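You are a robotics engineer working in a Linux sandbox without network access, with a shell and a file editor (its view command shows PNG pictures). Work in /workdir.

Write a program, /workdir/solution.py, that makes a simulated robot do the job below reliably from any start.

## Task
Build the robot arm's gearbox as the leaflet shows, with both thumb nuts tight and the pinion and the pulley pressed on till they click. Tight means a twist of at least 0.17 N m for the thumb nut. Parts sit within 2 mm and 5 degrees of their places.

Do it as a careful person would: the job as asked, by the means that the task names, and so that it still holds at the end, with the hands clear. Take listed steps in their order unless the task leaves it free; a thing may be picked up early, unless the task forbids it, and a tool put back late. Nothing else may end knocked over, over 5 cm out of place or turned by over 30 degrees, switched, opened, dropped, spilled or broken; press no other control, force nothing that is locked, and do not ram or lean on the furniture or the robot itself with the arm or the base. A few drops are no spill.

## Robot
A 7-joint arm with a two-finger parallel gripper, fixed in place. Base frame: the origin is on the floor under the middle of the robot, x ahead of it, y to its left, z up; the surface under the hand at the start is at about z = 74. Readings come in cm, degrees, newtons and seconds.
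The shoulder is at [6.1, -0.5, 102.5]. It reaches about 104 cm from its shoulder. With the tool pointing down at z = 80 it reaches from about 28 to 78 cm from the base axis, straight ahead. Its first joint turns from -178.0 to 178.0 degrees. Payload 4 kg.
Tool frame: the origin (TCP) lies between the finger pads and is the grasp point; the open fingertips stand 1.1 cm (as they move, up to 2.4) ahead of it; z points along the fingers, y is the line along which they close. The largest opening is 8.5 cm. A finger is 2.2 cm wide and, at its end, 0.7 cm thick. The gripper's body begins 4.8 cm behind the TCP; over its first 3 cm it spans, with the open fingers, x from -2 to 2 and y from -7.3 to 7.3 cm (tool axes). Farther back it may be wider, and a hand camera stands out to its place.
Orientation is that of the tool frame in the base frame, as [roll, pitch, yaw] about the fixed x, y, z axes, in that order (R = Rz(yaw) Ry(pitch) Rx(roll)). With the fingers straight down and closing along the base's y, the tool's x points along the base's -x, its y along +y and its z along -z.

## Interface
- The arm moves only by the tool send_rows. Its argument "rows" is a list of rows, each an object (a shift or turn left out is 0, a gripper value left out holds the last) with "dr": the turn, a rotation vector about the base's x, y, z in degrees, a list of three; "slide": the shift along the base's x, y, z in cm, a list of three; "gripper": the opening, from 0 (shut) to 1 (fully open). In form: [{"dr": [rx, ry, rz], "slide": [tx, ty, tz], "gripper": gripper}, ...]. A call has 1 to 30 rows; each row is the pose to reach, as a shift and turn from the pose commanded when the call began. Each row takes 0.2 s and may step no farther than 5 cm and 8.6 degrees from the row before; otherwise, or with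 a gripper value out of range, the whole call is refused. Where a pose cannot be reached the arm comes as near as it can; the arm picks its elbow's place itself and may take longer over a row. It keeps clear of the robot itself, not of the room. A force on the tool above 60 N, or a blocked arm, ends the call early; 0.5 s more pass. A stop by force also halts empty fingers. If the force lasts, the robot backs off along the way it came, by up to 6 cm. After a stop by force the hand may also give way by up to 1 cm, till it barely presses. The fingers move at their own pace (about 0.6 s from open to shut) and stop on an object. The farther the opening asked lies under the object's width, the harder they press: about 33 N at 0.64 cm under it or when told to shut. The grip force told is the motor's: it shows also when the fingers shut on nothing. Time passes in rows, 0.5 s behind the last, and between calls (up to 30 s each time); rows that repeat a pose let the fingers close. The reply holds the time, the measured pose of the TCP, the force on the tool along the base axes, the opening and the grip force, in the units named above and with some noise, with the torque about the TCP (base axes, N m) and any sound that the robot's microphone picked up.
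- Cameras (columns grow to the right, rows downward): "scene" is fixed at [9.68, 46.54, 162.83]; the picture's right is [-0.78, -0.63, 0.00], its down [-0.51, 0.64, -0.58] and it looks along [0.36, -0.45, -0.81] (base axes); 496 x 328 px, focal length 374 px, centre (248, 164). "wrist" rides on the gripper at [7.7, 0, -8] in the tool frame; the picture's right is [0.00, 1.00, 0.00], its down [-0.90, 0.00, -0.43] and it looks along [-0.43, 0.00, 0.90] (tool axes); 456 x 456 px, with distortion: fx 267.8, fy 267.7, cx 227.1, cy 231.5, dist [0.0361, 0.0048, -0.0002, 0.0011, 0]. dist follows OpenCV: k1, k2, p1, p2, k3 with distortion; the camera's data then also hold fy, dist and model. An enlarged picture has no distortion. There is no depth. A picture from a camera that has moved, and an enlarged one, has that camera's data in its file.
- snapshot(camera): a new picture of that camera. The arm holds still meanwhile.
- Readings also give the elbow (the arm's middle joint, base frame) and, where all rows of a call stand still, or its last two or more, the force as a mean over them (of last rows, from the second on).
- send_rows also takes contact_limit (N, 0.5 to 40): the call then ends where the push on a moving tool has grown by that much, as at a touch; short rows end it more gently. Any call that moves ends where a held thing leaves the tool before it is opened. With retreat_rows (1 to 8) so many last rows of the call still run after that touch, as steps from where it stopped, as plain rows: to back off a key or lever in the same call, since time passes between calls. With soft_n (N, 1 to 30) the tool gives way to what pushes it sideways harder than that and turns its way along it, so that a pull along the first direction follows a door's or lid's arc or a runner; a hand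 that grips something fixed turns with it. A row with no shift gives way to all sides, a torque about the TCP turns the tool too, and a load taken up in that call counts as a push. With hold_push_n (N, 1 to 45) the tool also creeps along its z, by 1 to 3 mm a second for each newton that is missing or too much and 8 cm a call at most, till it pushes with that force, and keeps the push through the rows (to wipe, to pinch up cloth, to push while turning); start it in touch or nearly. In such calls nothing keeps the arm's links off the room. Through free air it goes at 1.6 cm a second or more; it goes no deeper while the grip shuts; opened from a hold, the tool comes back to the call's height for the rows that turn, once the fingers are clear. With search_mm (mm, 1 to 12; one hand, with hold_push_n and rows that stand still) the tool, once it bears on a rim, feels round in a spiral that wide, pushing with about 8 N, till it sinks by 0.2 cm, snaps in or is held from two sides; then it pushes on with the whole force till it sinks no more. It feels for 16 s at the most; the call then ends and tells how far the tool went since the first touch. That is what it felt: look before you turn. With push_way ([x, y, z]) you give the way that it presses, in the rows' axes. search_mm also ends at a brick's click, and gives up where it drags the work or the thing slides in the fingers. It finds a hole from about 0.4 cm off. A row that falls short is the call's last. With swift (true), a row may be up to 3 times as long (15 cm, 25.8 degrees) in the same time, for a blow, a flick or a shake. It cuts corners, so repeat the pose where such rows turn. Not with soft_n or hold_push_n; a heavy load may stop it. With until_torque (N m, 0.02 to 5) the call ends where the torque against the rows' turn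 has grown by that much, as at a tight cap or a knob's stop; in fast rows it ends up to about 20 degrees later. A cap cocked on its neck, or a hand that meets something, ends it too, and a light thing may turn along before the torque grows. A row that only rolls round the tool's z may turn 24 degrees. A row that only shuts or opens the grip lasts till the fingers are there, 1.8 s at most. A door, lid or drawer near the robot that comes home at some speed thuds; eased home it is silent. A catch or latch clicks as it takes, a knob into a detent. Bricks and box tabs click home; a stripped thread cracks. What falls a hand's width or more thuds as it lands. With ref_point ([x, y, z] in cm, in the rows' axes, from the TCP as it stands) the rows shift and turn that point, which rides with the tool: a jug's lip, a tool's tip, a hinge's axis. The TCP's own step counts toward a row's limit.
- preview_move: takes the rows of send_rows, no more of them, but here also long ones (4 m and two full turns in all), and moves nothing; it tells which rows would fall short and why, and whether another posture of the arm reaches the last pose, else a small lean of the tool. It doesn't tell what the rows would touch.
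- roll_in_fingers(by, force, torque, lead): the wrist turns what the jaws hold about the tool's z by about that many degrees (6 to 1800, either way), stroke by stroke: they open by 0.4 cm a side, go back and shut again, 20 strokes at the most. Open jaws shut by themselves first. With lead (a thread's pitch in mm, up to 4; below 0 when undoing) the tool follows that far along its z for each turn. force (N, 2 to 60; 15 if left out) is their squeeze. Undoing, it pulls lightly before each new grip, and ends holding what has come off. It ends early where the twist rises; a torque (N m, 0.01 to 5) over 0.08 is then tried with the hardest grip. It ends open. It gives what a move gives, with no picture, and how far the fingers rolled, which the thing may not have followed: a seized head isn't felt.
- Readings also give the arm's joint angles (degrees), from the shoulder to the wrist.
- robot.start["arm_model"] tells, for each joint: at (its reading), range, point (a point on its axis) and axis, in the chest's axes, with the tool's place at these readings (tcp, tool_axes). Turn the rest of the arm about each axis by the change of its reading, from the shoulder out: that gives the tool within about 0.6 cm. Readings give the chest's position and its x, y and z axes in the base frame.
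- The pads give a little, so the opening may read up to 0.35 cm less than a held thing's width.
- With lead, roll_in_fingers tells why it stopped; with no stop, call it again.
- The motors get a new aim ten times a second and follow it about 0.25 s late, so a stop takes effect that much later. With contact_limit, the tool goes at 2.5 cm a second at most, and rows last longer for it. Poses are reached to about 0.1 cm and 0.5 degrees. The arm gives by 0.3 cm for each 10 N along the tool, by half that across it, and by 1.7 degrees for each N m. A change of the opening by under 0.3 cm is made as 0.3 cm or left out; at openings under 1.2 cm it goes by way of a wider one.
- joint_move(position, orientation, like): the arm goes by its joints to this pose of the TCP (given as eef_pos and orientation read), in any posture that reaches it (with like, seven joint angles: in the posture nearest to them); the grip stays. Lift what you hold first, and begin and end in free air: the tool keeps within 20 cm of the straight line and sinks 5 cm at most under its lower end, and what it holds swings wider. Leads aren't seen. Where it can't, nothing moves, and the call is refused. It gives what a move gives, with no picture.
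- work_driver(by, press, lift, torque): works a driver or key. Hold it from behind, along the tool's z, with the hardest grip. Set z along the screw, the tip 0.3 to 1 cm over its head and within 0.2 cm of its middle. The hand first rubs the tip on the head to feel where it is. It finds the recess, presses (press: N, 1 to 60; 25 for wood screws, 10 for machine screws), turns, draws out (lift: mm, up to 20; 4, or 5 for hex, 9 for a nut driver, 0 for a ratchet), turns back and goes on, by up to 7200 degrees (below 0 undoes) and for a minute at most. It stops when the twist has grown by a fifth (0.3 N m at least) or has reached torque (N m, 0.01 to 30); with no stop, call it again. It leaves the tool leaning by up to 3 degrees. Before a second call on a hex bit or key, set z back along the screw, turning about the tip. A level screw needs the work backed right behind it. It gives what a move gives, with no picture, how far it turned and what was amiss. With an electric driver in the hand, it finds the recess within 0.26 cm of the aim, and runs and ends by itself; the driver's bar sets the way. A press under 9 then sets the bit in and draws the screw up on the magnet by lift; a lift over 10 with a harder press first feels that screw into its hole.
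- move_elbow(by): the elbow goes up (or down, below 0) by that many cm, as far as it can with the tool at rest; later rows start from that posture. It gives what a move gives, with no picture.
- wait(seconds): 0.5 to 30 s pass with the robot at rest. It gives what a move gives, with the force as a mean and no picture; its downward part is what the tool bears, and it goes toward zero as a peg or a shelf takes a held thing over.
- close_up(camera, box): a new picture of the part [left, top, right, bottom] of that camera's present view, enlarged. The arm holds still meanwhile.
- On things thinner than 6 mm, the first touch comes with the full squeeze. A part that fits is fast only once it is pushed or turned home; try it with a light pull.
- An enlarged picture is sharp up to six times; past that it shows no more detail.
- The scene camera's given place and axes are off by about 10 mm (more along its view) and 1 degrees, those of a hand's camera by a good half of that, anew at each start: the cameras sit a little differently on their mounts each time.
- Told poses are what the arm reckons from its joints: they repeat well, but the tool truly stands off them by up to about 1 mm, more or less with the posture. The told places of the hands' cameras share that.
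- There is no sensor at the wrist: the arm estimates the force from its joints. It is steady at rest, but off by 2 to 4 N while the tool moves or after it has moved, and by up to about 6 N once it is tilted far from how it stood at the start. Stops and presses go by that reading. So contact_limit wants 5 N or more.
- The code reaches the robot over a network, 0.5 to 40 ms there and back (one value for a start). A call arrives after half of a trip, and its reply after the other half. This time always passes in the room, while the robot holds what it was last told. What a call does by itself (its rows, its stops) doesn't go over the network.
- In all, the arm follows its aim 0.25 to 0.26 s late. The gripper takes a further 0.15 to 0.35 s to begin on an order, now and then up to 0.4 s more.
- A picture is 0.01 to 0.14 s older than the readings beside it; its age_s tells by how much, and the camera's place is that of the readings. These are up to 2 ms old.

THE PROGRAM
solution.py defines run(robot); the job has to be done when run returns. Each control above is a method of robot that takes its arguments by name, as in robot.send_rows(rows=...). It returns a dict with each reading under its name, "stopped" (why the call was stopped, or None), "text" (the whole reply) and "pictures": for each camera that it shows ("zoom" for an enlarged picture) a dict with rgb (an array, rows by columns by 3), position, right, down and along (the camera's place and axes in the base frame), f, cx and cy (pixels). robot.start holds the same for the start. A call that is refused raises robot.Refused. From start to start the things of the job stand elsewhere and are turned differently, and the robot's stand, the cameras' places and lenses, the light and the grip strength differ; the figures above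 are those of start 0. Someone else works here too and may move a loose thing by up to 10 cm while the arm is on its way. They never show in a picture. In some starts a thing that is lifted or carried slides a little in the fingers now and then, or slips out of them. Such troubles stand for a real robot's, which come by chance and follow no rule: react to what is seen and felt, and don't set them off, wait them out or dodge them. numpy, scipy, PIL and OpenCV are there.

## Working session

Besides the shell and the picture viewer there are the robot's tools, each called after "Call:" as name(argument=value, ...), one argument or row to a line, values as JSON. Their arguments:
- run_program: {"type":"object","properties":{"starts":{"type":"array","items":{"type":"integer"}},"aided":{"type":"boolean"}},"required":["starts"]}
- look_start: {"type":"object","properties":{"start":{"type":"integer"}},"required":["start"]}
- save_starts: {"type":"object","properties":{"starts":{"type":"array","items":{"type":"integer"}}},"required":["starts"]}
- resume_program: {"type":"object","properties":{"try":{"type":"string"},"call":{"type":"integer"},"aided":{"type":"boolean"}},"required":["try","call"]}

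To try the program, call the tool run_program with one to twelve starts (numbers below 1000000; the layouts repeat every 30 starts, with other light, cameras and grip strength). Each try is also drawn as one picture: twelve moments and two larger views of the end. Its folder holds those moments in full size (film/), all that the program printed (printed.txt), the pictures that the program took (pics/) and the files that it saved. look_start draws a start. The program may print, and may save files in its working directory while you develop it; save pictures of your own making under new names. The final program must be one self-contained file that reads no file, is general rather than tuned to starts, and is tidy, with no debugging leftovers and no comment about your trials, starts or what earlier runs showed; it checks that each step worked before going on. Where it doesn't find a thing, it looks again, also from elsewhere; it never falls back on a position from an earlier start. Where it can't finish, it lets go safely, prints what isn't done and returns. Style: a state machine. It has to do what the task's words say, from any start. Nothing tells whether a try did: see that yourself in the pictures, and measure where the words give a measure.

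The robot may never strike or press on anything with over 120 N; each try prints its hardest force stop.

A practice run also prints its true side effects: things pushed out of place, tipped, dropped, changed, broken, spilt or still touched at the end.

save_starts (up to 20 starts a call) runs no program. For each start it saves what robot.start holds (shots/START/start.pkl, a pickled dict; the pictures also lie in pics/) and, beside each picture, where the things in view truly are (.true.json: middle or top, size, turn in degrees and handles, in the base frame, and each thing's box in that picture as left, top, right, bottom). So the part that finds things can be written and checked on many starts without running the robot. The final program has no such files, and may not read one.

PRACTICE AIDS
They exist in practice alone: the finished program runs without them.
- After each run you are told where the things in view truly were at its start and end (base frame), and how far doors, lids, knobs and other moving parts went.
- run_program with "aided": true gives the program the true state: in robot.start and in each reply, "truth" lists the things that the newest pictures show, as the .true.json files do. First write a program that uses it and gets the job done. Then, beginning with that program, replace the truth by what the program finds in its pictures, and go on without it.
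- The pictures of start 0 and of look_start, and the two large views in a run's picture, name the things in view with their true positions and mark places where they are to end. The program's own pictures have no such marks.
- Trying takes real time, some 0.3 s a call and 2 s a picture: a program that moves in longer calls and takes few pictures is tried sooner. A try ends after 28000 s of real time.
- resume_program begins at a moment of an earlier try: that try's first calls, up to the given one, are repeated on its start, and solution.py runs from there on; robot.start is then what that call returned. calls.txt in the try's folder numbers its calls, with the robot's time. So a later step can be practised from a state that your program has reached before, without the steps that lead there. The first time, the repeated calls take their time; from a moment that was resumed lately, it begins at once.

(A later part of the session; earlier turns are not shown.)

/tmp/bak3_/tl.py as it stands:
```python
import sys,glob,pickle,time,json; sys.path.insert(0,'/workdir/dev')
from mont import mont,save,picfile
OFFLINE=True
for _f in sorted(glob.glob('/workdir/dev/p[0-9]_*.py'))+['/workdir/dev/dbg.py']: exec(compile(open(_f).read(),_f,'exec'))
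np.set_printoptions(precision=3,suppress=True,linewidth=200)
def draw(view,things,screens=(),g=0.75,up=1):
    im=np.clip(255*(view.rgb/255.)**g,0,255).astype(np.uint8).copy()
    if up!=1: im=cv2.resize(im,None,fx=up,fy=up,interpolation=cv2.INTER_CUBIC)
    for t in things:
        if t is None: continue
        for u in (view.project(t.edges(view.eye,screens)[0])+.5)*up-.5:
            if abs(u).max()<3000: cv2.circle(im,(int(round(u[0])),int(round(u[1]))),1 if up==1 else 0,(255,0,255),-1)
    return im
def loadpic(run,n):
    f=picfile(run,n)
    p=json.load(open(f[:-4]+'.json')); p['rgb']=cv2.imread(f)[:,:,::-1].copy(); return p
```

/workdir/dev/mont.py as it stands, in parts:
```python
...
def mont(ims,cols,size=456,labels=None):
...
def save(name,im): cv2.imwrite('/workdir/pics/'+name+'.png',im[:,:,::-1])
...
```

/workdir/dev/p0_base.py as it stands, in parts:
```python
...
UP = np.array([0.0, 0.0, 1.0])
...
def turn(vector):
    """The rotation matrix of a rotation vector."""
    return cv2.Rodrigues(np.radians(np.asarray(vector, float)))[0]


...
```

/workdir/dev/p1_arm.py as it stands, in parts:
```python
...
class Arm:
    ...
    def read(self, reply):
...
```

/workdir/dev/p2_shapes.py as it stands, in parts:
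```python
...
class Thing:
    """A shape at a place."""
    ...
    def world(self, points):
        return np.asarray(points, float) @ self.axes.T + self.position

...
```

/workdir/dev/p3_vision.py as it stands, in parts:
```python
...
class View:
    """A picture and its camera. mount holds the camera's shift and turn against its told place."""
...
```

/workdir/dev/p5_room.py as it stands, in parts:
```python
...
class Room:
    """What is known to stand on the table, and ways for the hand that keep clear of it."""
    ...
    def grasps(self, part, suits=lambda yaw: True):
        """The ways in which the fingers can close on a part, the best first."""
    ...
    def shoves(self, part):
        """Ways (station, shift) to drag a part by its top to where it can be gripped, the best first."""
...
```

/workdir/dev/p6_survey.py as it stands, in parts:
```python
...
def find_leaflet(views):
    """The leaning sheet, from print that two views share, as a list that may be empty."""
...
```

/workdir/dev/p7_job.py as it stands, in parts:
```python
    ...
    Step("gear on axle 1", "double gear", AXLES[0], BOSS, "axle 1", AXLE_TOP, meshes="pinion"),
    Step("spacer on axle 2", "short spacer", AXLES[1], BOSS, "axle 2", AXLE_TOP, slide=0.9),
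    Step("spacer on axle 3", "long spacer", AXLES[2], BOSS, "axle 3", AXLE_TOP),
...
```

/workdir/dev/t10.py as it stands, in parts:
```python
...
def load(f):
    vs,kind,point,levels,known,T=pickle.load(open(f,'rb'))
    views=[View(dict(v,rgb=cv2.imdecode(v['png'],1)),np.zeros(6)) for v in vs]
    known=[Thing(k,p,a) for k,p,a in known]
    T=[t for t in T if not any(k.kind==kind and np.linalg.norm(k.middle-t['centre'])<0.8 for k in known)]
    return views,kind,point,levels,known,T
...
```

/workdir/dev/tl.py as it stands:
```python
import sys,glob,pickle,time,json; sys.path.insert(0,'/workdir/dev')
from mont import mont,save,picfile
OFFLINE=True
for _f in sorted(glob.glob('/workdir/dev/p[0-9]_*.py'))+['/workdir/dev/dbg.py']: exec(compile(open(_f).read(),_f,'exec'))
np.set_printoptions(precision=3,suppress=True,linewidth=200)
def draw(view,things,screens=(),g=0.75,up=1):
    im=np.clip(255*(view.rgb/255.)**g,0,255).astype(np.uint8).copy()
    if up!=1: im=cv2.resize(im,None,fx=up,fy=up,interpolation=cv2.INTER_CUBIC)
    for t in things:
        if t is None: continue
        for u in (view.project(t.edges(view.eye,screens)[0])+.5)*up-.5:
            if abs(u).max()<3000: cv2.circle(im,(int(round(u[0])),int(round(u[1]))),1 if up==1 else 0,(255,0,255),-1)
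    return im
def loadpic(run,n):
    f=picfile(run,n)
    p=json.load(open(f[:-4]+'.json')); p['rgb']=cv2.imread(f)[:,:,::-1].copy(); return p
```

```bash
cd /workdir/dev; cat p1_arm.py
```

```text
# ---------------------------------------------------------------- the arm

SHOULDER = np.array([6.1, 0.0, 102.5])
UPPER_ARM, FOREARM, HAND_LENGTH = 42.08, 31.43, 30.95
FULL_OPENING = 8.5


def azimuth(point):
    return bearing_of(np.asarray(point) - SHOULDER)


def tip_reach(opening):
    """How far the fingertips stand ahead of the TCP."""
    return float(np.interp(opening, [0, 1.7, 2.6, 3.8, 5.1, 6.8, 8.5],
                           [2.38, 2.42, 2.39, 2.29, 2.08, 1.66, 1.09]))


def posture(position, axes, leeway=0.0):
    """Joint angles with the elbow up for this pose, or None if it is not well within reach."""
    span = position - HAND_LENGTH * axes[:, 2] - SHOULDER
    length = np.linalg.norm(span)
    if not 26 - leeway < length < 72.3 + leeway or math.hypot(span[0], span[1]) < 16 - leeway:
        return None
    swing = bearing_of(span)
    rise = math.asin(span[2] / length) + math.acos(
        (UPPER_ARM ** 2 + length ** 2 - FOREARM ** 2) / (2 * UPPER_ARM * length))
    upper = math.cos(rise) * heading(swing) + math.sin(rise) * UP
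    fore = unit(span - UPPER_ARM * upper)
    side = heading(swing + 90)
    wrist = np.column_stack([np.cross(side, fore), side, fore]).T @ axes
    joints = np.array([swing, 90 - math.degrees(rise), 0.0, math.degrees(math.acos(upper @ fore)),
                       -bearing_of(wrist[:, 2]), math.degrees(math.acos(np.clip(wrist[2, 2], -1, 1))),
                       wrap(180 - math.degrees(math.atan2(wrist[2, 1], -wrist[2, 0])))])
    free = (abs(joints[4]) < 80 + 15 * leeway and 8 - 5 * leeway < joints[5] < 113 + 3 * leeway
            and abs(joints[6]) < 158 + 12 * leeway)
    return joints if free else None


def within_reach(point, yaw, lean, limit=99.0):
    """The station at this point, drawn toward the robot as far as its reach or the limit asks."""
    for out in np.arange(min(apart(point, SHOULDER), limit), 20.0, -0.5):
        place = at_height(SHOULDER + out * heading(azimuth(point)), point[2])
        if posture(place, hand_axes(yaw, lean)) is not None:
            return place, yaw, lean
    return np.asarray(point, float), yaw, lean


def arc(start, end, step=4.5):
    """The poses between two stations (position, yaw, lean), on a way round the robot's base."""
    first, last = (np.array([azimuth(point), apart(point, SHOULDER), point[2], yaw, lean])
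                   for point, yaw, lean in (start, end))
    last[3] = last[0] + wrap(last[3] - last[0])
    change = last - first
    length = np.linalg.norm([math.radians(change[0]) * max(first[1], last[1]), change[1], change[2]])
    count = max(1, math.ceil(max(length, 0.6 * math.hypot(change[3], change[4])) / step))
    stations = first + change * np.linspace(0, 1, count + 1)[1:, None]
    return [(at_height(SHOULDER + out * heading(around), z), hand_axes(yaw, lean))
            for around, out, z, yaw, lean in stations]


class Arm:
    """Moves the hand to absolute poses and keeps the latest readings."""

    def __init__(self, robot):
        self.robot = robot
        self.clicks = 0
        self.read(robot.start)
        self.aim, self.aim_axes = self.position.copy(), self.axes.copy()

    def read(self, reply):
        self.reply = reply
        self.position = np.array(reply["eef_pos"], float)
        self.axes = Rotation.from_euler("xyz", reply["orientation"], degrees=True).as_matrix()
        self.force = np.array(reply["force"], float)  # DBG
        self.width = reply["width"]
        self.joints = np.array(reply["joint angles"], float)
        self.stopped = reply["stopped"]
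        self.clicks += bool(re.search(r"heard:.*(snap|click)", reply["text"]))

    @property
    def yaw(self):
        """The way the camera side points, counted so that the wrist never passes its stop."""
        middle = self.joints[0] + self.joints[6]
        return middle + wrap(bearing_of(self.axes[:, 1]) + 90 - middle)

    @property
    def lean(self):
        return math.degrees(math.atan2(self.axes[2, 0], -self.axes[2, 2]))

    @property
    def station(self):
        return self.aim, self.yaw, self.lean

    @property
    def twisted(self):
        """Whether the wrist has flipped out of the posture."""
        return abs(self.joints[4]) > 110 or self.joints[5] < -10

    def trust_readings(self, share=1.0):
        """Draws the pose believed to be commanded toward the measured one."""
        self.aim = self.aim + share * (self.position - self.aim)
        self.aim_axes = turn(share * turn_vector(self.axes @ self.aim_axes.T)) @ self.aim_axes

    def follow(self, poses, opening=None, **options):
        """Runs through poses, one a row; says whether all were run."""
        while poses:
            batch, poses = poses[:30], poses[30:]
            rows = []
            for position, axes in batch:
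                rows.append({"slide": (position - self.aim).tolist(),
                             "dr": turn_vector(axes @ self.aim_axes.T).tolist()})
                if opening is not None:
                    rows[-1]["gripper"] = min(max(opening / FULL_OPENING, 0.0), 1.0)
            self.read(self.robot.send_rows(rows=rows, **options))
            if "out of reach" in self.reply["text"]:
                self.trust_readings()
                return False
            if self.stopped:
                line = batch[-1][0] - self.aim
                gone = (self.position - self.aim) @ line / max(line @ line, 1e-9)
                self.aim = self.aim + gone * line
                if np.linalg.norm(self.aim - self.position) > 0.3:
                    self.aim = self.position.copy()
                if np.linalg.norm(turn_vector(batch[-1][1] @ self.aim_axes.T)) > 1.0:
                    self.aim_axes = self.axes.copy()
                return False
            self.aim, self.aim_axes = batch[-1]
        return True

    def line(self, position, axes=None, step=4.5, opening=None, **options):
        """A straight move with the shortest turn."""
        axes = self.aim_axes if axes is None else axes
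        shift, twist = np.asarray(position, float) - self.aim, turn_vector(axes @ self.aim_axes.T)
        count = max(1, math.ceil(np.linalg.norm(shift) / step), math.ceil(np.linalg.norm(twist) / 8))
        return self.follow([(self.aim + shift * k / count, turn(twist * k / count) @ self.aim_axes)
                            for k in range(1, count + 1)], opening, **options)

    def swing(self, stations, opening=None):
        """A move through free air, by way of stations (position, yaw, lean)."""
        poses, start = [], self.station
        for end in stations:
            if np.linalg.norm(end[0] - start[0]) + abs(wrap(end[1] - start[1])) + abs(end[2] - start[2]) > 0.5:
                poses += arc(start, end)
                poses.append(poses[-1])
                start = (end[0], azimuth(end[0]) + wrap(end[1] - azimuth(end[0])), end[2])
        poses[-1:] = [(end[0], hand_axes(*end[1:]))]
        parts = math.ceil(len(poses) / 24)
        done = all(self.follow(poses[len(poses) * k // parts:len(poses) * (k + 1) // parts], opening)
                   for k in range(parts))
        self.trust_readings(0.3 if np.linalg.norm(self.position - self.aim) < 0.3 else 0.0)
        return done

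    def unfold(self, position, yaw, lean):
        """Takes up the elbow-up posture that all later moves keep."""
        axes = hand_axes(yaw, lean)
        self.read(self.robot.joint_move(
            position=np.asarray(position, float).tolist(), like=posture(position, axes).tolist(),
            orientation=Rotation.from_matrix(axes).as_euler("xyz", degrees=True).tolist()))
        self.trust_readings()

    def lift_elbow(self):
        """Brings back an elbow that has wandered aside."""
        if abs(self.joints[2]) > 30:
            note("ELBOW", self.joints)  # DBG
            self.read(self.robot.move_elbow(by=30))
            note("     ", self.joints, self.position - self.aim, self.stopped)  # DBG

    def push(self, force, rows=10, **options):
        """Bears down with a force."""
        self.read(self.robot.send_rows(rows=[{}] * rows, hold_push_n=force, **options))
        self.trust_readings()

    def screw(self, angle, twist):
        """Rolls what is between the fingers down its thread; says whether the twist, in N m, was reached."""
        self.read(self.robot.roll_in_fingers(by=angle, force=15, torque=twist, lead=1.0))
        self.trust_readings()
        return "torque" in (self.stopped or "")

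    def rise(self, height, step=1.0):
        done = self.line(self.aim + height * UP, step=step)
        if np.linalg.norm(self.position - self.aim) > 0.2:
            self.trust_readings()
        return done

    def grip(self, opening):
        self.read(self.robot.send_rows(rows=[{"gripper": min(max(opening / FULL_OPENING, 0.0), 1.0)}]))
```

```bash
cd /workdir/dev; grep -n -i "leaflet" p*.py; cat mont.py; wc -l ../runs/037_start27/calls.txt; sed -n 1,12p ../runs/037_start27/calls.txt | cut -c1-200; ls ../runs/037_start27/pics | wc -l
```

```text
p0_base.py:1:"""Builds the gearbox of the leaflet with the wrist camera and a parallel gripper.
p2_shapes.py:298:    "leaflet": Shape().slab((-22, -0.4, 0), (22, 0.4, 31)),
p5_room.py:111:            np.insert(thing.world(thing.shape.cloud), 3, 0.8 * (thing.kind == "leaflet"), axis=1)
p6_survey.py:15:def find_leaflet(views):
p6_survey.py:47:    sheet = Thing("leaflet", middle + slope * (TABLE - middle[2]) / slope[2], np.column_stack([across, -normal, slope]))
p6_survey.py:50:    note("leaflet", members.sum(), sheet.position, sheet.yaw, sheet.tilt, paleness(views, sheet))  # DBG
p6_survey.py:278:    masks = [thing for thing in known if kind in GREYS or thing.kind in (kind, "leaflet", "frame")]
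p7_job.py:7:    """A part of the leaflet. Heights are those of its foot over the frame's."""
p7_job.py:168:                         for thing in self.room.having("frame", "leaflet"))
p7_job.py:217:            others = [thing for thing in room.having("frame", "leaflet", "bridge") if thing.kind != kind]
p7_job.py:326:        room.things = find_leaflet(views)
p7_job.py:494:        box = find_moved(views, self.gearbox, self.room.having("leaflet", "bridge"))
import sys,pickle,cv2,numpy as np
def mont(ims,cols,size=456,labels=None):
    out=[]
    for i,im in enumerate(ims):
        im=cv2.resize(im,(size,int(size*im.shape[0]/im.shape[1])),interpolation=cv2.INTER_AREA if size<im.shape[1] else cv2.INTER_CUBIC)
        c=np.zeros((size,size,3),np.uint8); c[:im.shape[0]]=im[:size]
        if labels: cv2.putText(c,str(labels[i]),(4,16),0,0.5,(0,0,0),3); cv2.putText(c,str(labels[i]),(4,16),0,0.5,(255,255,0),1)
        out.append(c)
    while len(out)%cols: out.append(np.zeros_like(out[0]))
    return np.vstack([np.hstack(out[i:i+cols]) for i in range(0,len(out),cols)])
def save(name,im): cv2.imwrite('/workdir/pics/'+name+'.png',im[:,:,::-1])
import glob
def picfile(run,n):
    d=f'/workdir/runs/{run}/'
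    calls=[int(l[1:l.index(']')]) for l in open(d+'replies.txt') if l[0]=='[' and l.split()[1] in('snapshot','close_up')]
    files=sorted((f for f in glob.glob(d+'pics/*.png') if not f.split('/')[-1].startswith('000_')),key=lambda f:int(f.split('/')[-1].split('_')[0]))
    assert len(files)==len(calls),(len(files),len(calls))
    return files[calls.index(n)]
1707 ../runs/037_start27/calls.txt
1 7.7 s joint_move
2 8.4 s send_rows
3 8.5 s snapshot
4 10.2 s send_rows
5 10.2 s snapshot
6 12.1 s send_rows
7 12.1 s snapshot
8 14.0 s send_rows
9 14.0 s snapshot
10 16.5 s send_rows
11 16.5 s snapshot
12 18.2 s send_rows
1752
```

```bash
cd /workdir/dev; sed -n 1,60p p6_survey.py; grep -n "def hand_body" -A28 p2_shapes.py; ls ../runs/037_start27/pics | head -24; cat ../runs/037_start27/pics/004_wrist.json; cat dbg.py | head -80
```

```text
# ---------------------------------------------------------------- finding things

def paleness(views, sheet):
    """How much of the sheet's lower part is seen to be paler than wood, less how much is not."""
    points, votes = sheet.shape.cloud, 0.0
    points = sheet.world(points[(points[:, 1] < 0) & (points[:, 2] < 12)])
    for view in views:
        pixels = view.project(points)
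        tones = view.sample(view.tone, pixels[None])[0]
        votes += (np.clip(0.3 - tones[:, 0] + tones[:, 2], -0.1, 0.1) * view.clear(pixels)).sum()
    return votes


def find_leaflet(views):
    """The leaning sheet, from print that two views share, as a list that may be empty."""
    sift, marks, points = cv2.SIFT_create(contrastThreshold=0.03), [], [np.zeros((0, 3))]
    for view in views:
        keys, codes = sift.detectAndCompute(cv2.cvtColor(view.rgb, cv2.COLOR_RGB2GRAY), np.uint8(~view.blind))
        if len(keys) > 2:
            marks.append((view.eye, view.rays([key.pt for key in keys]), codes))
    for (eye, rays, codes), (other_eye, other_rays, other_codes) in itertools.combinations(marks, 2):
        pairs = np.array([(a.queryIdx, a.trainIdx) for a, b in cv2.BFMatcher().knnMatch(codes, other_codes, k=2)
                          if a.distance < 0.85 * b.distance], int).reshape(-1, 2)
        first, second = rays[pairs[:, 0]], other_rays[pairs[:, 1]]
        normals = np.cross(first, second)
        sines = np.linalg.norm(normals, axis=1) + 1e-9
        depths = (np.cross(other_eye - eye, second) * normals).sum(1) / sines ** 2
        good = (np.abs(normals @ (other_eye - eye)) < 0.3 * sines) & (sines > 0.15) & (depths > 10) & (depths < 90)
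        points.append(eye + first[good] * depths[good, None])
    points = np.vstack(points)
    points = points[(points[:, 2] > TABLE + 1.5) & (points[:, 2] < TABLE + 32)]
    if len(points) < 15:
        return []
    trios = points[np.random.default_rng(0).integers(len(points), size=(3000, 3))]
    normals = unit(np.cross(trios[:, 1] - trios[:, 0], trios[:, 2] - trios[:, 0]) + 1e-9)
    members = np.abs(normals @ points.T - (normals * trios[:, 0]).sum(1)[:, None]) < 0.4
    members &= np.linalg.norm(points - trios[:, :1], axis=2) < 40
    members = members[(members.sum(1) * (np.abs(np.abs(normals[:, 2]) - 0.48) < 0.14)).argmax()]
    if members.sum() < 15:
        return []
    middle = points[members].mean(0)
    normal = np.linalg.svd(points[members] - middle, full_matrices=False)[2][2]
    normal *= np.sign(normal[2])
    across = unit(np.cross(UP, normal))
    slope = np.cross(normal, across)
    sheet = Thing("leaflet", middle + slope * (TABLE - middle[2]) / slope[2], np.column_stack([across, -normal, slope]))
    sheet = max((sheet.moved(across * shift) for shift in np.arange(-18, 18, 0.5)),
                key=lambda guess: paleness(views, guess))
    note("leaflet", members.sum(), sheet.position, sheet.yaw, sheet.tilt, paleness(views, sheet))  # DBG
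    return [sheet] if paleness(views, sheet) > 0 else []


def find_flat(views, thing, top, others=()):
    """Finds a large thing anywhere on the table by the edges of its face at the height top."""
    scale, corner = 5.0, np.array([15.0, -65.0, TABLE + top])
    grid = corner + np.mgrid[:450, :750].T @ np.eye(3)[:2] / scale
    total, count = np.zeros((*grid.shape[:2], 2), np.float32), np.zeros(grid.shape[:2], np.float32)
    for view in views:
        pixels = view.project(grid)
329:def hand_body(opening):
330-    """Boxes round the fingers, their links, the body, the cameras and the wrist, in tool axes."""
331-    shape, tip, half = Shape(), tip_reach(opening), opening / 2
332-    knuckle = 6.0 + 0.16 * opening
333-    for wide, inner, outer, back, front in (
334-            (1.1, half, half + 0.75, tip - 3.8, tip),
335-            (0.9, half + 0.75, half + 1.45, tip - 3.8, tip - 0.5),
336-            (1.4, half, half + 2.6, tip - 5.6, tip - 3.7),
337-            (2.0, max(half - 1, 1.0), (half + 2.6 + knuckle) / 2, -4.8, tip - 5.6),
338-            (2.0, 0.0, knuckle, -9.0, -4.8)):
339-        shape.slab((-wide, inner, back), (wide, outer, front)).slab((-wide, -outer, back), (wide, -inner, front))
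340-    shape.slab((3.5, -2.4, -12.0), (11.0, 2.4, -6.6)).slab((-6.0, -2.0, -13.0), (-3.0, 2.0, -8.3))
341-    shape.slab((-4.2, -4.4, -33.0), (4.2, 4.4, -7.8)).slab((3.5, -4.6, -17.0), (8.6, 4.6, -12.8))
342-    return Thing("hand", np.zeros(3), shape=shape)
343-
000_scene.json
000_scene.png
000_wrist.json
000_wrist.png
004_wrist.json
004_wrist.png
006_wrist.json
006_wrist.png
008_wrist.json
008_wrist.png
011_wrist.json
011_wrist.png
013_wrist.json
013_wrist.png
015_wrist.json
015_wrist.png
018_wrist.json
018_wrist.png
021_zoom.json
021_zoom.png
023_zoom.json
023_zoom.png
025_zoom.json
025_zoom.png
{"position": [44.52, -17.09, 119.33], "right": [-0.4082, -0.9129, -0.0003], "down": [-0.8828, 0.3948, 0.2546], "along": [-0.2322, 0.1042, -0.9671], "f": 267.8, "cx": 227.1, "cy": 231.5, "fy": 267.7, "dist": [0.0361, 0.0048, -0.0002, 0.0011, 0], "model": "radial", "age_s": 0.027}

# ---- DBG
import os, time, traceback
np.set_printoptions(precision=2, suppress=True, linewidth=200)
_LOG = open('log.txt', 'w') if not globals().get('OFFLINE') else None
_CALLS = [0]
TRUTH = {}
def note(*a):
    s = ' '.join(('%.2f' % x) if isinstance(x, (float, np.floating)) else str(x) for x in a)
    if _LOG: _LOG.write('[%d] %s\n' % (_CALLS[0], s)); _LOG.flush()
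    else: print(s)
def sketch(tag, view, things, screens=()):
    if not _LOG: return
    im = np.clip(255 * (view.rgb / 255.) ** 0.8, 0, 255).astype(np.uint8).copy()
    for t in things:
        if t is None: continue
        for u in view.project(t.edges(view.eye, screens)[0]):
            if abs(u).max() < 3000: cv2.circle(im, (int(round(u[0])), int(round(u[1]))), 1, (255, 0, 255), -1)
    cv2.imwrite('s%03d_%s.jpg' % (_CALLS[0], tag.replace(' ', '_')), im[:, :, ::-1])
class Spy:
    def __init__(self, robot):
        self._r = robot; self.start = robot.start; self.Refused = robot.Refused; self._truth(robot.start)
        self._f = open('replies.txt', 'w')
    def _truth(self, r):
        self.truth = r.get('truth') or []
        for t in self.truth: TRUTH[(t['name'], tuple(t['centre']))] = t
    def __getattr__(self, name):
        f = getattr(self._r, name)
        def call(**k):
            _CALLS[0] += 1
            r = f(**k); self._truth(r)
            short = {a: (b if a != 'rows' else (len(b), {c: np.round(d, 2).tolist() for c, d in b[-1].items()})) for a, b in k.items()}
            lines = [l for l in r['text'].split('\n') if not l.startswith(('chest', 'elbow'))]
            self._f.write('[%d] %s %s\n    %s\n' % (_CALLS[0], name, short, ' | '.join(lines))); self._f.flush()
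            return r
        return call
KIND = {'motor pinion': 'pinion', 'steel axle': 'axle', 'ball bearing': 'bearing', 'belt pulley': 'pulley', 'gearbox frame': 'frame', 'gearbox bridge': 'bridge', 'axle rack': 'rack'}
def tell(tag, arm):
    t = arm.reply['text']; extra = [l for l in t.split('\n') if not l.startswith(('clock','eef','orient','force','mean','moment','width','finger_f','joint','elbow','chest'))]
    note(tag, arm.position, 'F', arm.force, 'M', arm.reply['moment'], 'w', arm.width, extra)
def truth_of(job):
    if not job.step: return ''
    out = []
    for t in job.robot.truth:
        if KIND.get(t['name'], t['name']) == job.step.kind:
            c = np.array(t['centre'])
            out.append((t['centre'], t['tilt']) + ((job.gearbox.local(c).round(1).tolist(),) if job.gearbox is not None and apart(c, job.gearbox.position) < 13 else ()))
    return 'T ' + str(out)
def dump_exam(job, views, kind, point, levels, known):
    import pickle
    T = [t for t in job.robot.truth if KIND.get(t['name'], t['name']) == kind]
    vs = [dict(png=cv2.imencode('.png', v.rgb)[1], f=v.focal[0], fy=v.focal[1], cx=v.centre[0], cy=v.centre[1], dist=v.dist, position=v.eye,
               right=v.axes[:, 0], down=v.axes[:, 1], along=v.axes[:, 2]) for v in views]
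    pickle.dump((vs, kind, point, levels, [(t.kind, t.position, t.axes) for t in known], T), open('e%03d.pkl' % _CALLS[0], 'wb'))

def nut_truth(job):
    T = job.robot.snapshot(camera='wrist').get('truth') or []
    note('nut truth', [(t['yaw'], t['centre']) for t in T if t['name'] == 'thumb nut' and apart(t['centre'], job.arm.position) < 1],
         [t['yaw'] for t in T if t['name'] in ('gearbox frame', 'gearbox bridge')])
```

```bash
cd /workdir/dev; cat p4_eyes.py; grep -n "^class View" -A75 p3_vision.py
```

```text
class Eyes:
    """The wrist camera."""

    def __init__(self, robot, arm):
        self.robot, self.arm = robot, arm
        self.mount = np.zeros(6)
        self.lens = View(robot.start["pictures"]["wrist"], self.mount)
        self.place = (self.lens.told_eye - arm.position) @ arm.axes
        self.tilt = arm.axes.T @ self.lens.told_axes

    def expect(self, position, axes):
        """The camera as it would stand at a pose of the tool."""
        view = copy.copy(self.lens)
        view.told_eye, view.told_axes = position + axes @ self.place, axes @ self.tilt
        view.remount(self.mount)
        return view

    def hand(self, view, opening):
        """The fingers, where they stood for a picture."""
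        axes = view.told_axes @ self.tilt.T
        return Thing("fingers", view.told_eye - axes @ self.place, axes, shape=finger_shape(opening))

    def snapshot(self):
        """A whole picture, blind from the fingertips down."""
        view = View(self.robot.snapshot(camera="wrist")["pictures"]["wrist"], self.mount)
        tips = self.hand(view, self.arm.width).world([1.5, 0, tip_reach(self.arm.width)])
        view.blind[round(view.project(tips)[1]):] = True
        return view

    def zoom(self, point, span):
        """An enlarged picture, span wide at the point."""
        view = self.expect(self.arm.position, self.arm.axes)
        half = np.clip(view.scale(point) * span / 2, view.size.min() / 12, view.size.min() / 2 - 1)
        middle = np.clip(view.project(point), half, view.size - 1 - half)
        reply = self.robot.close_up(camera="wrist", box=np.r_[middle - half, middle + half].tolist())
        return View(reply["pictures"]["zoom"], self.mount)

    def calibrate(self, frame, room):
        """Learns how the camera sits from the frame's holes, seen from all round; gives the frame."""
        sightings, frame = [], frame.moved([0, 0, TABLE - frame.position[2]])
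        for way, height, lean, back, aside in (
                (0, 22, 0, 0, 0), (-20, 15, 0, 2, 11), (20, 15, 0, 2, -11), (135, 10, 0, 2, 0),
                (70, 28, 0, -4, 0), (0, 13, 15, 2, 0), (-30, 13, -18, 2, 0), (-60, 10, 0, 2, 0),
                (-135, 14, 0, 1, 0)):
            holes = frame.world([AXLES[1], 0, PLATE])
            yaw = azimuth(holes) + way
            place = holes + height * UP - back * heading(yaw) + aside * heading(yaw + 90)
            route = room.route(self.arm.station, (place, yaw, lean), FULL_OPENING)
            if not route or not self.arm.swing(route, FULL_OPENING):
                continue
            view = self.zoom(holes, 13.0)
            pixels = hole_pixels(view, frame, 2.5)
            if pixels is not None:
                sightings.append((view, pixels))
        while len(sightings) >= 5:
            mount, fitted, misfits = solve_mount(sightings, frame, self.mount)
            note("mount", mount, fitted.position, fitted.yaw, misfits)  # DBG
            if misfits.max() < 0.15:
                self.mount = mount
                return fitted
            del sightings[misfits.argmax()]
        return None

4:class View:
5-    """A picture and its camera. mount holds the camera's shift and turn against its told place."""
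6-
7-    def __init__(self, picture, mount):
8-        self.rgb = np.ascontiguousarray(picture["rgb"], np.uint8)
9-        self.size = np.array(self.rgb.shape[1::-1])
10-        self.focal = np.array([picture["f"], picture.get("fy", picture["f"])], float)
11-        self.centre = np.array([picture["cx"], picture["cy"]], float)
12-        self.dist = np.array(picture.get("dist", np.zeros(5)), float)
13-        self.told_eye = np.array(picture["position"], float)
14-        self.told_axes = Rotation.from_matrix(
15-            np.column_stack([picture["right"], picture["down"], picture["along"]])).as_matrix()
16-        self.tone = cv2.GaussianBlur(np.log(self.rgb.astype(np.float32) + 20), (0, 0), 0.8)
17-        self.blind = np.zeros(self.rgb.shape[:2], bool)
18-        self.grains = {}
19-        self.remount(mount)
20-
21-    def remount(self, mount):
22-        self.eye = self.told_eye + self.told_axes @ mount[:3]
23-        self.axes = self.told_axes @ turn(mount[3:])
24-
25-    def shrunk(self, factor):
26-        """The same view with fewer pixels."""
27-        view = copy.copy(self)
28-        view.size = np.round(self.size / factor).astype(int)
29-        view.rgb, view.tone = (cv2.resize(image, tuple(view.size), interpolation=cv2.INTER_AREA)
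30-                               for image in (self.rgb, self.tone))
31-        share = view.size / self.size
32-        view.focal, view.centre, view.grains = self.focal * share, (self.centre + 0.5) * share - 0.5, {}
33-        return view
34-
35-    def bend(self, flat):
36-        x, y = flat[..., 0], flat[..., 1]
37-        k1, k2, p1, p2, k3 = self.dist
38-        r2 = np.minimum(x * x + y * y, 3.0)
39-        gain = 1 + r2 * (k1 + r2 * (k2 + r2 * k3))
40-        return np.stack([x * gain + 2 * p1 * x * y + p2 * (r2 + 2 * x * x),
41-                         y * gain + p1 * (r2 + 2 * y * y) + 2 * p2 * x * y], -1)
42-
43-    def project(self, points):
44-        local = (np.asarray(points, float) - self.eye) @ self.axes
45-        flat = local[..., :2] / np.maximum(local[..., 2:], 0.5)
46-        return (self.bend(flat) if self.dist.any() else flat) * self.focal + self.centre
47-
48-    def rays(self, pixels):
49-        flat = seen = (np.asarray(pixels, float) - self.centre) / self.focal
50-        for _ in range(6 if self.dist.any() else 0):
51-            flat = flat + seen - self.bend(flat)
52-        return unit(np.concatenate([flat, np.ones_like(flat[..., :1])], -1) @ self.axes.T)
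53-
54-    def meet(self, pixels, point, normal=UP):
55-        """Where the pixels' rays meet a plane."""
56-        rays = self.rays(pixels)
57-        return self.eye + rays * (((point - self.eye) @ normal) / (rays @ normal))[..., None]
58-
59-    def shows(self, pixels, border=2):
60-        return ((pixels >= border) & (pixels < self.size - 1 - border)).all(-1)
61-
62-    def clear(self, pixels, things=()):
63-        """Which pixels show the table's surroundings, and none of the things."""
64-        blind = self.blind | self.cover(things, 2) if things else self.blind
65-        column, row = np.moveaxis(np.clip(pixels, 0, self.size - 1).astype(int), -1, 0)
66-        return self.shows(pixels, 4) & ~blind[row, column]
67-
68-    def scale(self, point):
69-        """Pixels per cm at a point."""
70-        return self.focal[0] / max((point - self.eye) @ self.axes[:, 2], 1.0)
71-
72-    def sample(self, image, pixels):
73-        return cv2.remap(image, pixels.astype(np.float32), None, cv2.INTER_LINEAR,
74-                         borderMode=cv2.BORDER_REPLICATE)
75-
76-    def outline(self, points, tangents):
77-        """The pixels of edge points and the edges' directions there."""
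78-        pixels = self.project(points)
79-        return pixels, unit(self.project(points + 1e-3 * tangents) - pixels + 1e-12)
```

```bash
cd /workdir/dev; cat > y1.py <<'EOF'
exec(open('/workdir/dev/tl.py').read())
def lp(run,name):
    f=f'/workdir/runs/{run}/pics/{name}'
    p=json.load(open(f+'.json')); p['rgb']=cv2.imread(f+'.png')[:,:,::-1].copy(); return p
run='037_start27'
views=[View(lp(run,f'{n:03d}_wrist'),np.zeros(6)) for n in (4,6,8,11,13,15,18)]
for v in views: v.blind[330:]=True
L=find_leaflet(views)
sheet=L[0]
print(sheet.world([[-22,0,0],[22,0,0],[22,0,31]]))
save('y1',mont([draw(v,[sheet]) for v in views[3:]],2,600))
pickle.dump((sheet.position,sheet.axes),open('/tmp/sheet27.pkl','wb'))
names=sorted(glob.glob(f'/workdir/runs/{run}/pics/*.png'),key=lambda f:int(f.split('/')[-1].split('_')[0]))
print(len(names))
EOF
timeout 200 python y1.py; awk 'NR>=215 && NR<=330' ../runs/037_start27/calls.txt | awk '{printf "%s %s %s; ", $1,$2,$4}'
```

```text
leaflet 97 [81.743 -1.653 74.   ] -89.62 30.61 149.64
[[ 81.597  20.346  74.   ]
 [ 81.889 -23.653  74.   ]
 [ 97.674 -23.548 100.68 ]]
876
215 338.0 snapshot; 216 338.0 close_up; 217 340.5 send_rows; 218 340.5 close_up; 219 342.6 send_rows; 220 342.6 close_up; 221 343.9 send_rows; 222 343.9 close_up; 223 349.7 send_rows; 224 349.7 close_up; 225 352.9 send_rows; 226 356.1 send_rows; 227 356.1 close_up; 228 360.2 send_rows; 229 360.2 close_up; 230 365.6 send_rows; 231 365.7 snapshot; 232 365.7 close_up; 233 366.1 close_up; 234 370.0 send_rows; 235 370.0 snapshot; 236 370.1 close_up; 237 370.5 close_up; 238 375.6 send_rows; 239 375.6 close_up; 240 378.7 send_rows; 241 381.8 send_rows; 242 381.8 close_up; 243 385.3 send_rows; 244 385.3 close_up; 245 392.4 send_rows; 246 392.4 close_up; 247 395.7 send_rows; 248 398.8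 send_rows; 249 398.8 close_up; 250 402.2 send_rows; 251 402.2 close_up; 252 409.3 send_rows; 253 410.6 move_elbow; 254 410.6 close_up; 255 413.7 send_rows; 256 416.8 send_rows; 257 416.8 close_up; 258 420.2 send_rows; 259 420.2 close_up; 260 426.2 send_rows; 261 426.2 close_up; 262 429.6 send_rows; 263 429.6 close_up; 264 433.3 send_rows; 265 436.8 send_rows; 266 438.2 move_elbow; 267 438.2 close_up; 268 444.6 send_rows; 269 444.6 snapshot; 270 446.4 send_rows; 271 446.4 snapshot; 272 448.1 send_rows; 273 448.2 snapshot; 274 450.1 send_rows; 275 450.1 snapshot; 276 450.2 close_up; 277 450.6 close_up; 278 451.0 close_up; 279 453.8 send_rows; 280 453.9 snapshot; 281 453.9 close_up; 282 456.0 send_rows; 283 456.0 snapshot; 284 456.1 close_up; 285 456.5 close_up; 286 458.6 send_rows; 287 458.6 snapshot; 288 458.7 close_up; 289 459.1 close_up; 290 462.0 send_rows; 291 462.0 snapshot; 292 462.0 close_up; 293 465.1 send_rows; 294 465.1 snapshot; 295 465.2 close_up; 296 467.3 send_rows; 297 467.4 snapshot; 298 469.9 send_rows; 299 469.9 snapshot; 300 471.5 send_rows; 301 471.5 snapshot; 302 471.6 close_up; 303 474.2 send_rows; 304 474.2 snapshot; 305 474.3 close_up; 306 474.6 close_up; 307 475.0 close_up; 308 480.1 send_rows; 309 480.1 snapshot; 310 480.1 close_up; 311 480.5 close_up; 312 480.9 close_up; 313 481.2 close_up; 314 483.5 send_rows; 315 483.5 close_up; 316 486.9 send_rows; 317 486.9 close_up; 318 489.9 send_rows; 319 493.0 send_rows; 320 493.1 close_up; 321 499.5 send_rows; 322 499.6 close_up; 323 502.9 send_rows; 324 503.0 close_up; 325 506.3 send_rows; 326 509.4 send_rows; 327 509.4 close_up; 328 516.6 send_rows; 329 516.6 close_up; 330 520.0 send_rows; 
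```

View /workdir/pics/y1.png

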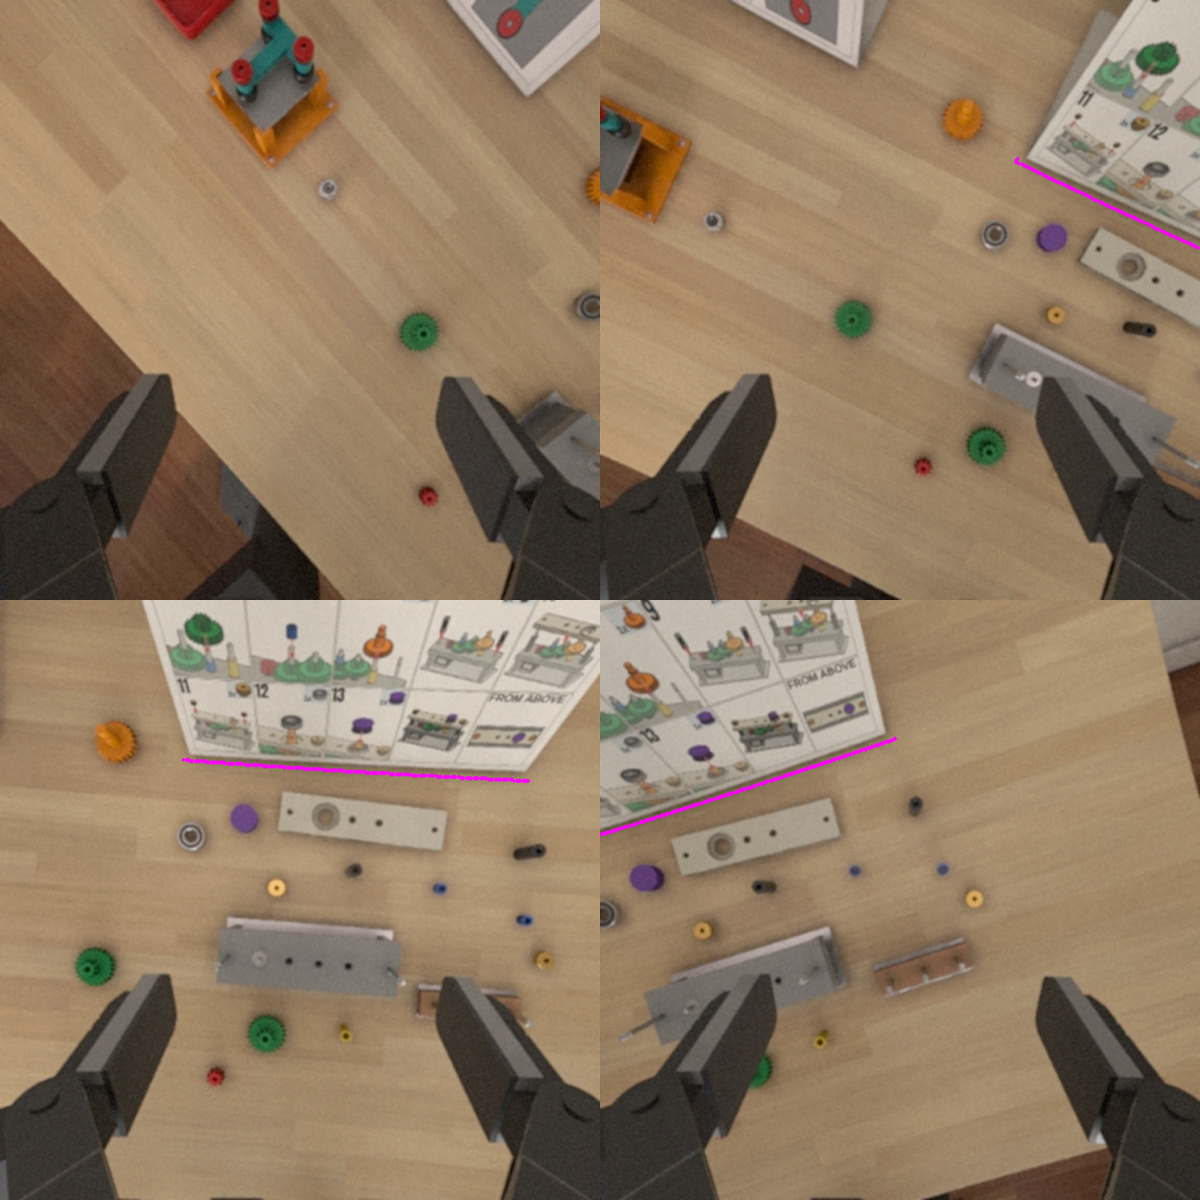

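```bash
cd /workdir/dev; cat > y2.py <<'EOF'
exec(open('/workdir/dev/tl.py').read())
run='037_start27'
d=f'/workdir/runs/{run}/'
calls=[int(l.split()[0]) for l in open(d+'calls.txt') if l.split()[3] in('snapshot','close_up')]
files=sorted((f for f in glob.glob(d+'pics/*.png') if not f.split('/')[-1].startswith('000_')),key=lambda f:int(f.split('/')[-1].split('_')[0]))
print(len(calls),len(files))
sel=[n for n in calls if 195<=n<=268]
print(sel)
ims=[cv2.imread(files[calls.index(n)])[:,:,::-1] for n in sel]
save('y2',mont(ims,7,220,sel))
EOF
timeout 200 python y2.py; awk 'NR>=180 && NR<=215' ../runs/037_start27/calls.txt | awk '{printf "%s %s %s; ", $1,$2,$4}'
```

```text
874 874
[197, 198, 200, 202, 204, 206, 207, 209, 211, 213, 215, 216, 218, 220, 222, 224, 227, 229, 231, 232, 233, 235, 236, 237, 239, 242, 244, 246, 249, 251, 254, 257, 259, 261, 263, 267]
180 288.9 snapshot; 181 288.9 close_up; 182 292.0 send_rows; 183 292.0 close_up; 184 293.9 send_rows; 185 294.0 close_up; 186 295.2 send_rows; 187 295.2 close_up; 188 300.0 send_rows; 189 302.1 send_rows; 190 305.6 move_elbow; 191 307.3 send_rows; 192 308.5 send_rows; 193 309.6 send_rows; 194 310.7 send_rows; 195 314.0 send_rows; 196 316.2 move_elbow; 197 316.2 snapshot; 198 316.2 close_up; 199 318.7 send_rows; 200 318.8 close_up; 201 320.9 send_rows; 202 320.9 close_up; 203 322.5 send_rows; 204 322.5 close_up; 205 327.4 send_rows; 206 327.4 snapshot; 207 327.5 close_up; 208 329.8 send_rows; 209 329.9 close_up; 210 331.8 send_rows; 211 331.8 close_up; 212 333.1 send_rows; 213 333.1 close_up; 214 337.9 send_rows; 215 338.0 snapshot; 
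```

View /workdir/pics/y2.png

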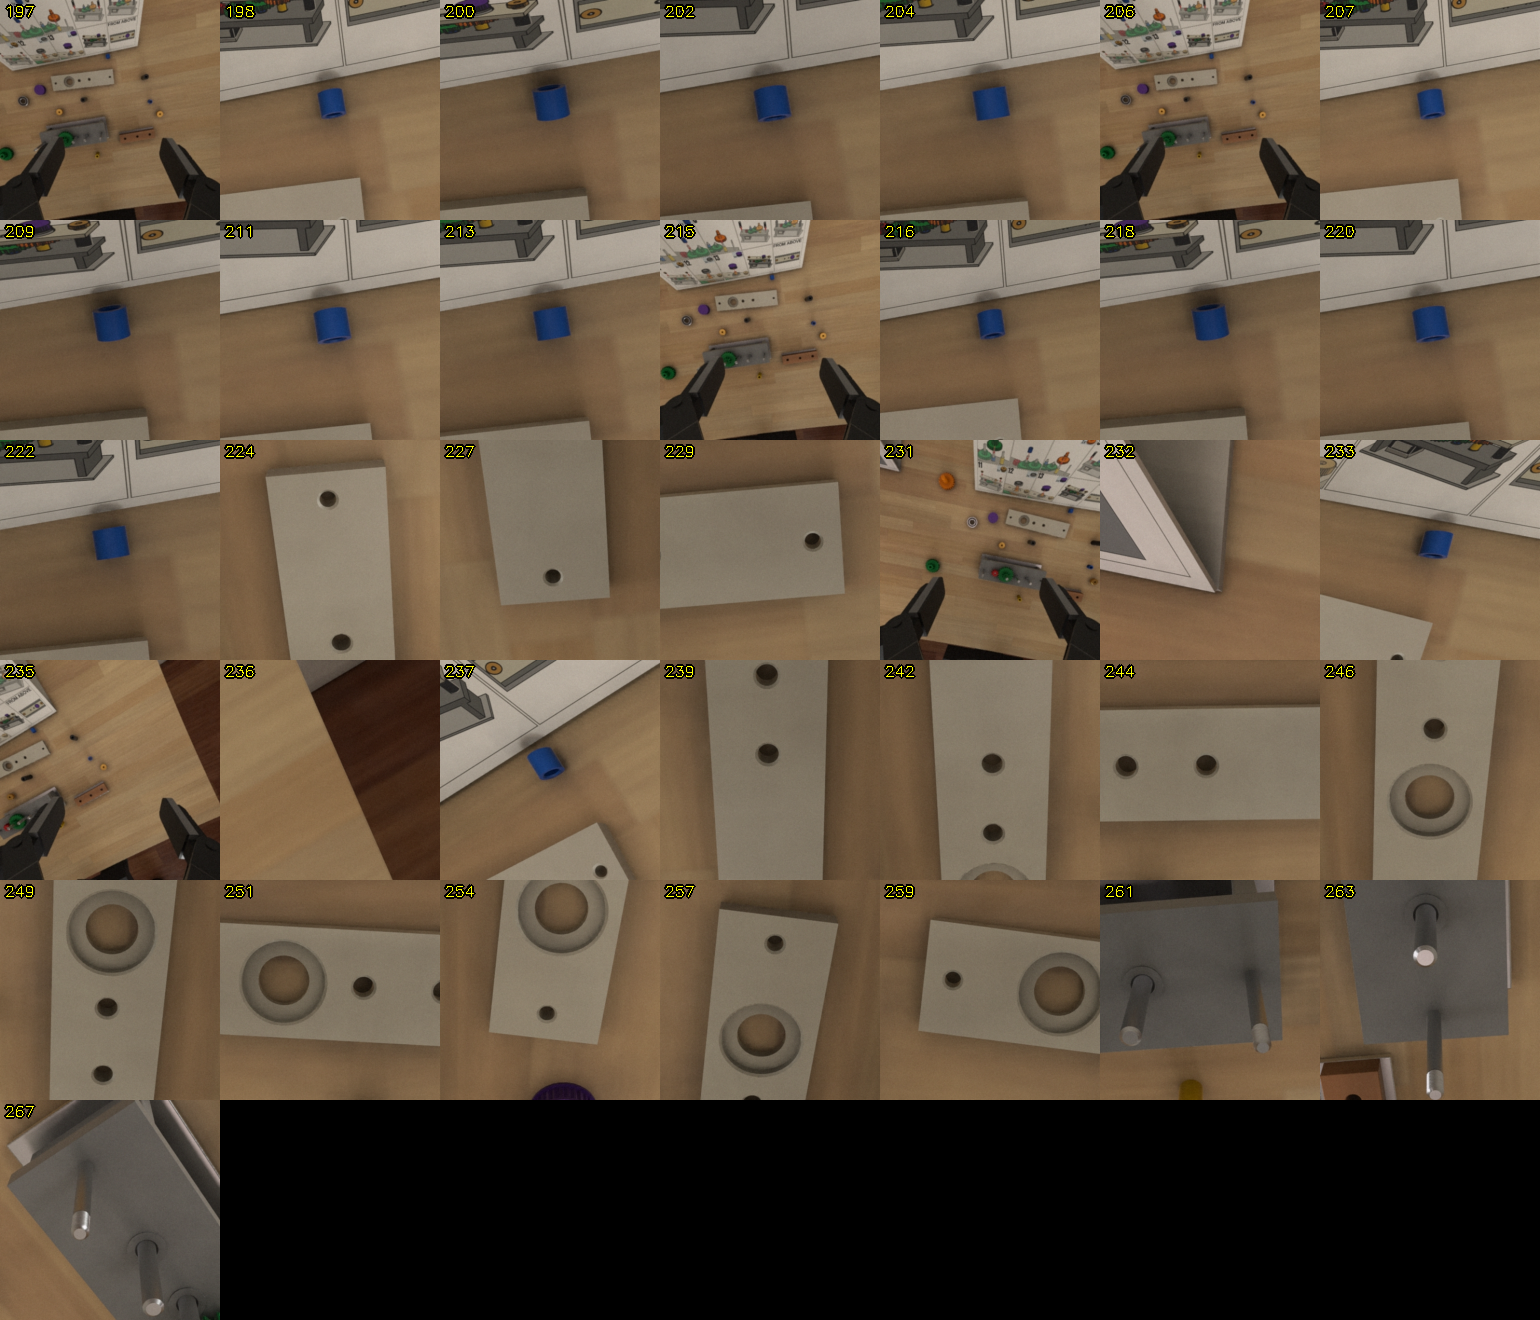

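```bash
cd /workdir/dev; cat > y3.py <<'EOF'
exec(open('/workdir/dev/tl.py').read())
run='037_start27'
d=f'/workdir/runs/{run}/'
calls=[int(l.split()[0]) for l in open(d+'calls.txt') if l.split()[3] in('snapshot','close_up')]
files=sorted((f for f in glob.glob(d+'pics/*.png') if not f.split('/')[-1].startswith('000_')),key=lambda f:int(f.split('/')[-1].split('_')[0]))
sel=[n for n in calls if 160<=n<=200]
ims=[cv2.imread(files[calls.index(n)])[:,:,::-1] for n in sel]
save('y3',mont(ims,5,300,sel))
pos,ax=pickle.load(open('/tmp/sheet27.pkl','rb'))
for dx in (0,0.3,0.6):
    room=Room()
    room.things=[Thing('leaflet',pos+[dx,0,0],ax),Thing('bridge',[75.1,-2.5,74],turn(UP*88)),Thing('pillar',[72.5,-22.9,74]),Thing('pillar',[68.6,-1.8,74])]
    part=Thing('short spacer',[80.5,-12.1,74.7],turn([0,90,0]))
    print(part.middle,part.tilt)
    t=time.time(); print(dx,'grasps',room.grasps(part)[:2]); print('shoves',room.shoves(part)[:2],time.time()-t)
EOF
timeout 500 python y3.py; awk 'NR>=155 && NR<=180' ../runs/037_start27/calls.txt | awk '{printf "%s %s %s; ", $1,$2,$4}'
```

```text
[ 81.1 -12.1  74.7] 90.0
0 grasps []
shoves [] 0.30750036239624023
[ 81.1 -12.1  74.7] 90.0
0.3 grasps []
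shoves [] 0.2917492389678955
[ 81.1 -12.1  74.7] 90.0
0.6 grasps []
shoves [] 0.2910497188568115
155 249.8 close_up; 156 251.0 send_rows; 157 253.8 send_rows; 158 253.8 close_up; 159 254.0 close_up; 160 255.3 send_rows; 161 256.6 send_rows; 162 257.4 send_rows; 163 263.9 send_rows; 164 265.4 send_rows; 165 267.0 send_rows; 166 268.5 send_rows; 167 270.1 send_rows; 168 270.1 close_up; 169 274.0 send_rows; 170 278.1 send_rows; 171 278.1 close_up; 172 280.2 send_rows; 173 281.5 send_rows; 174 282.8 send_rows; 175 282.9 close_up; 176 284.1 send_rows; 177 285.4 send_rows; 178 286.4 send_rows; 179 288.9 send_rows; 180 288.9 snapshot; 
```

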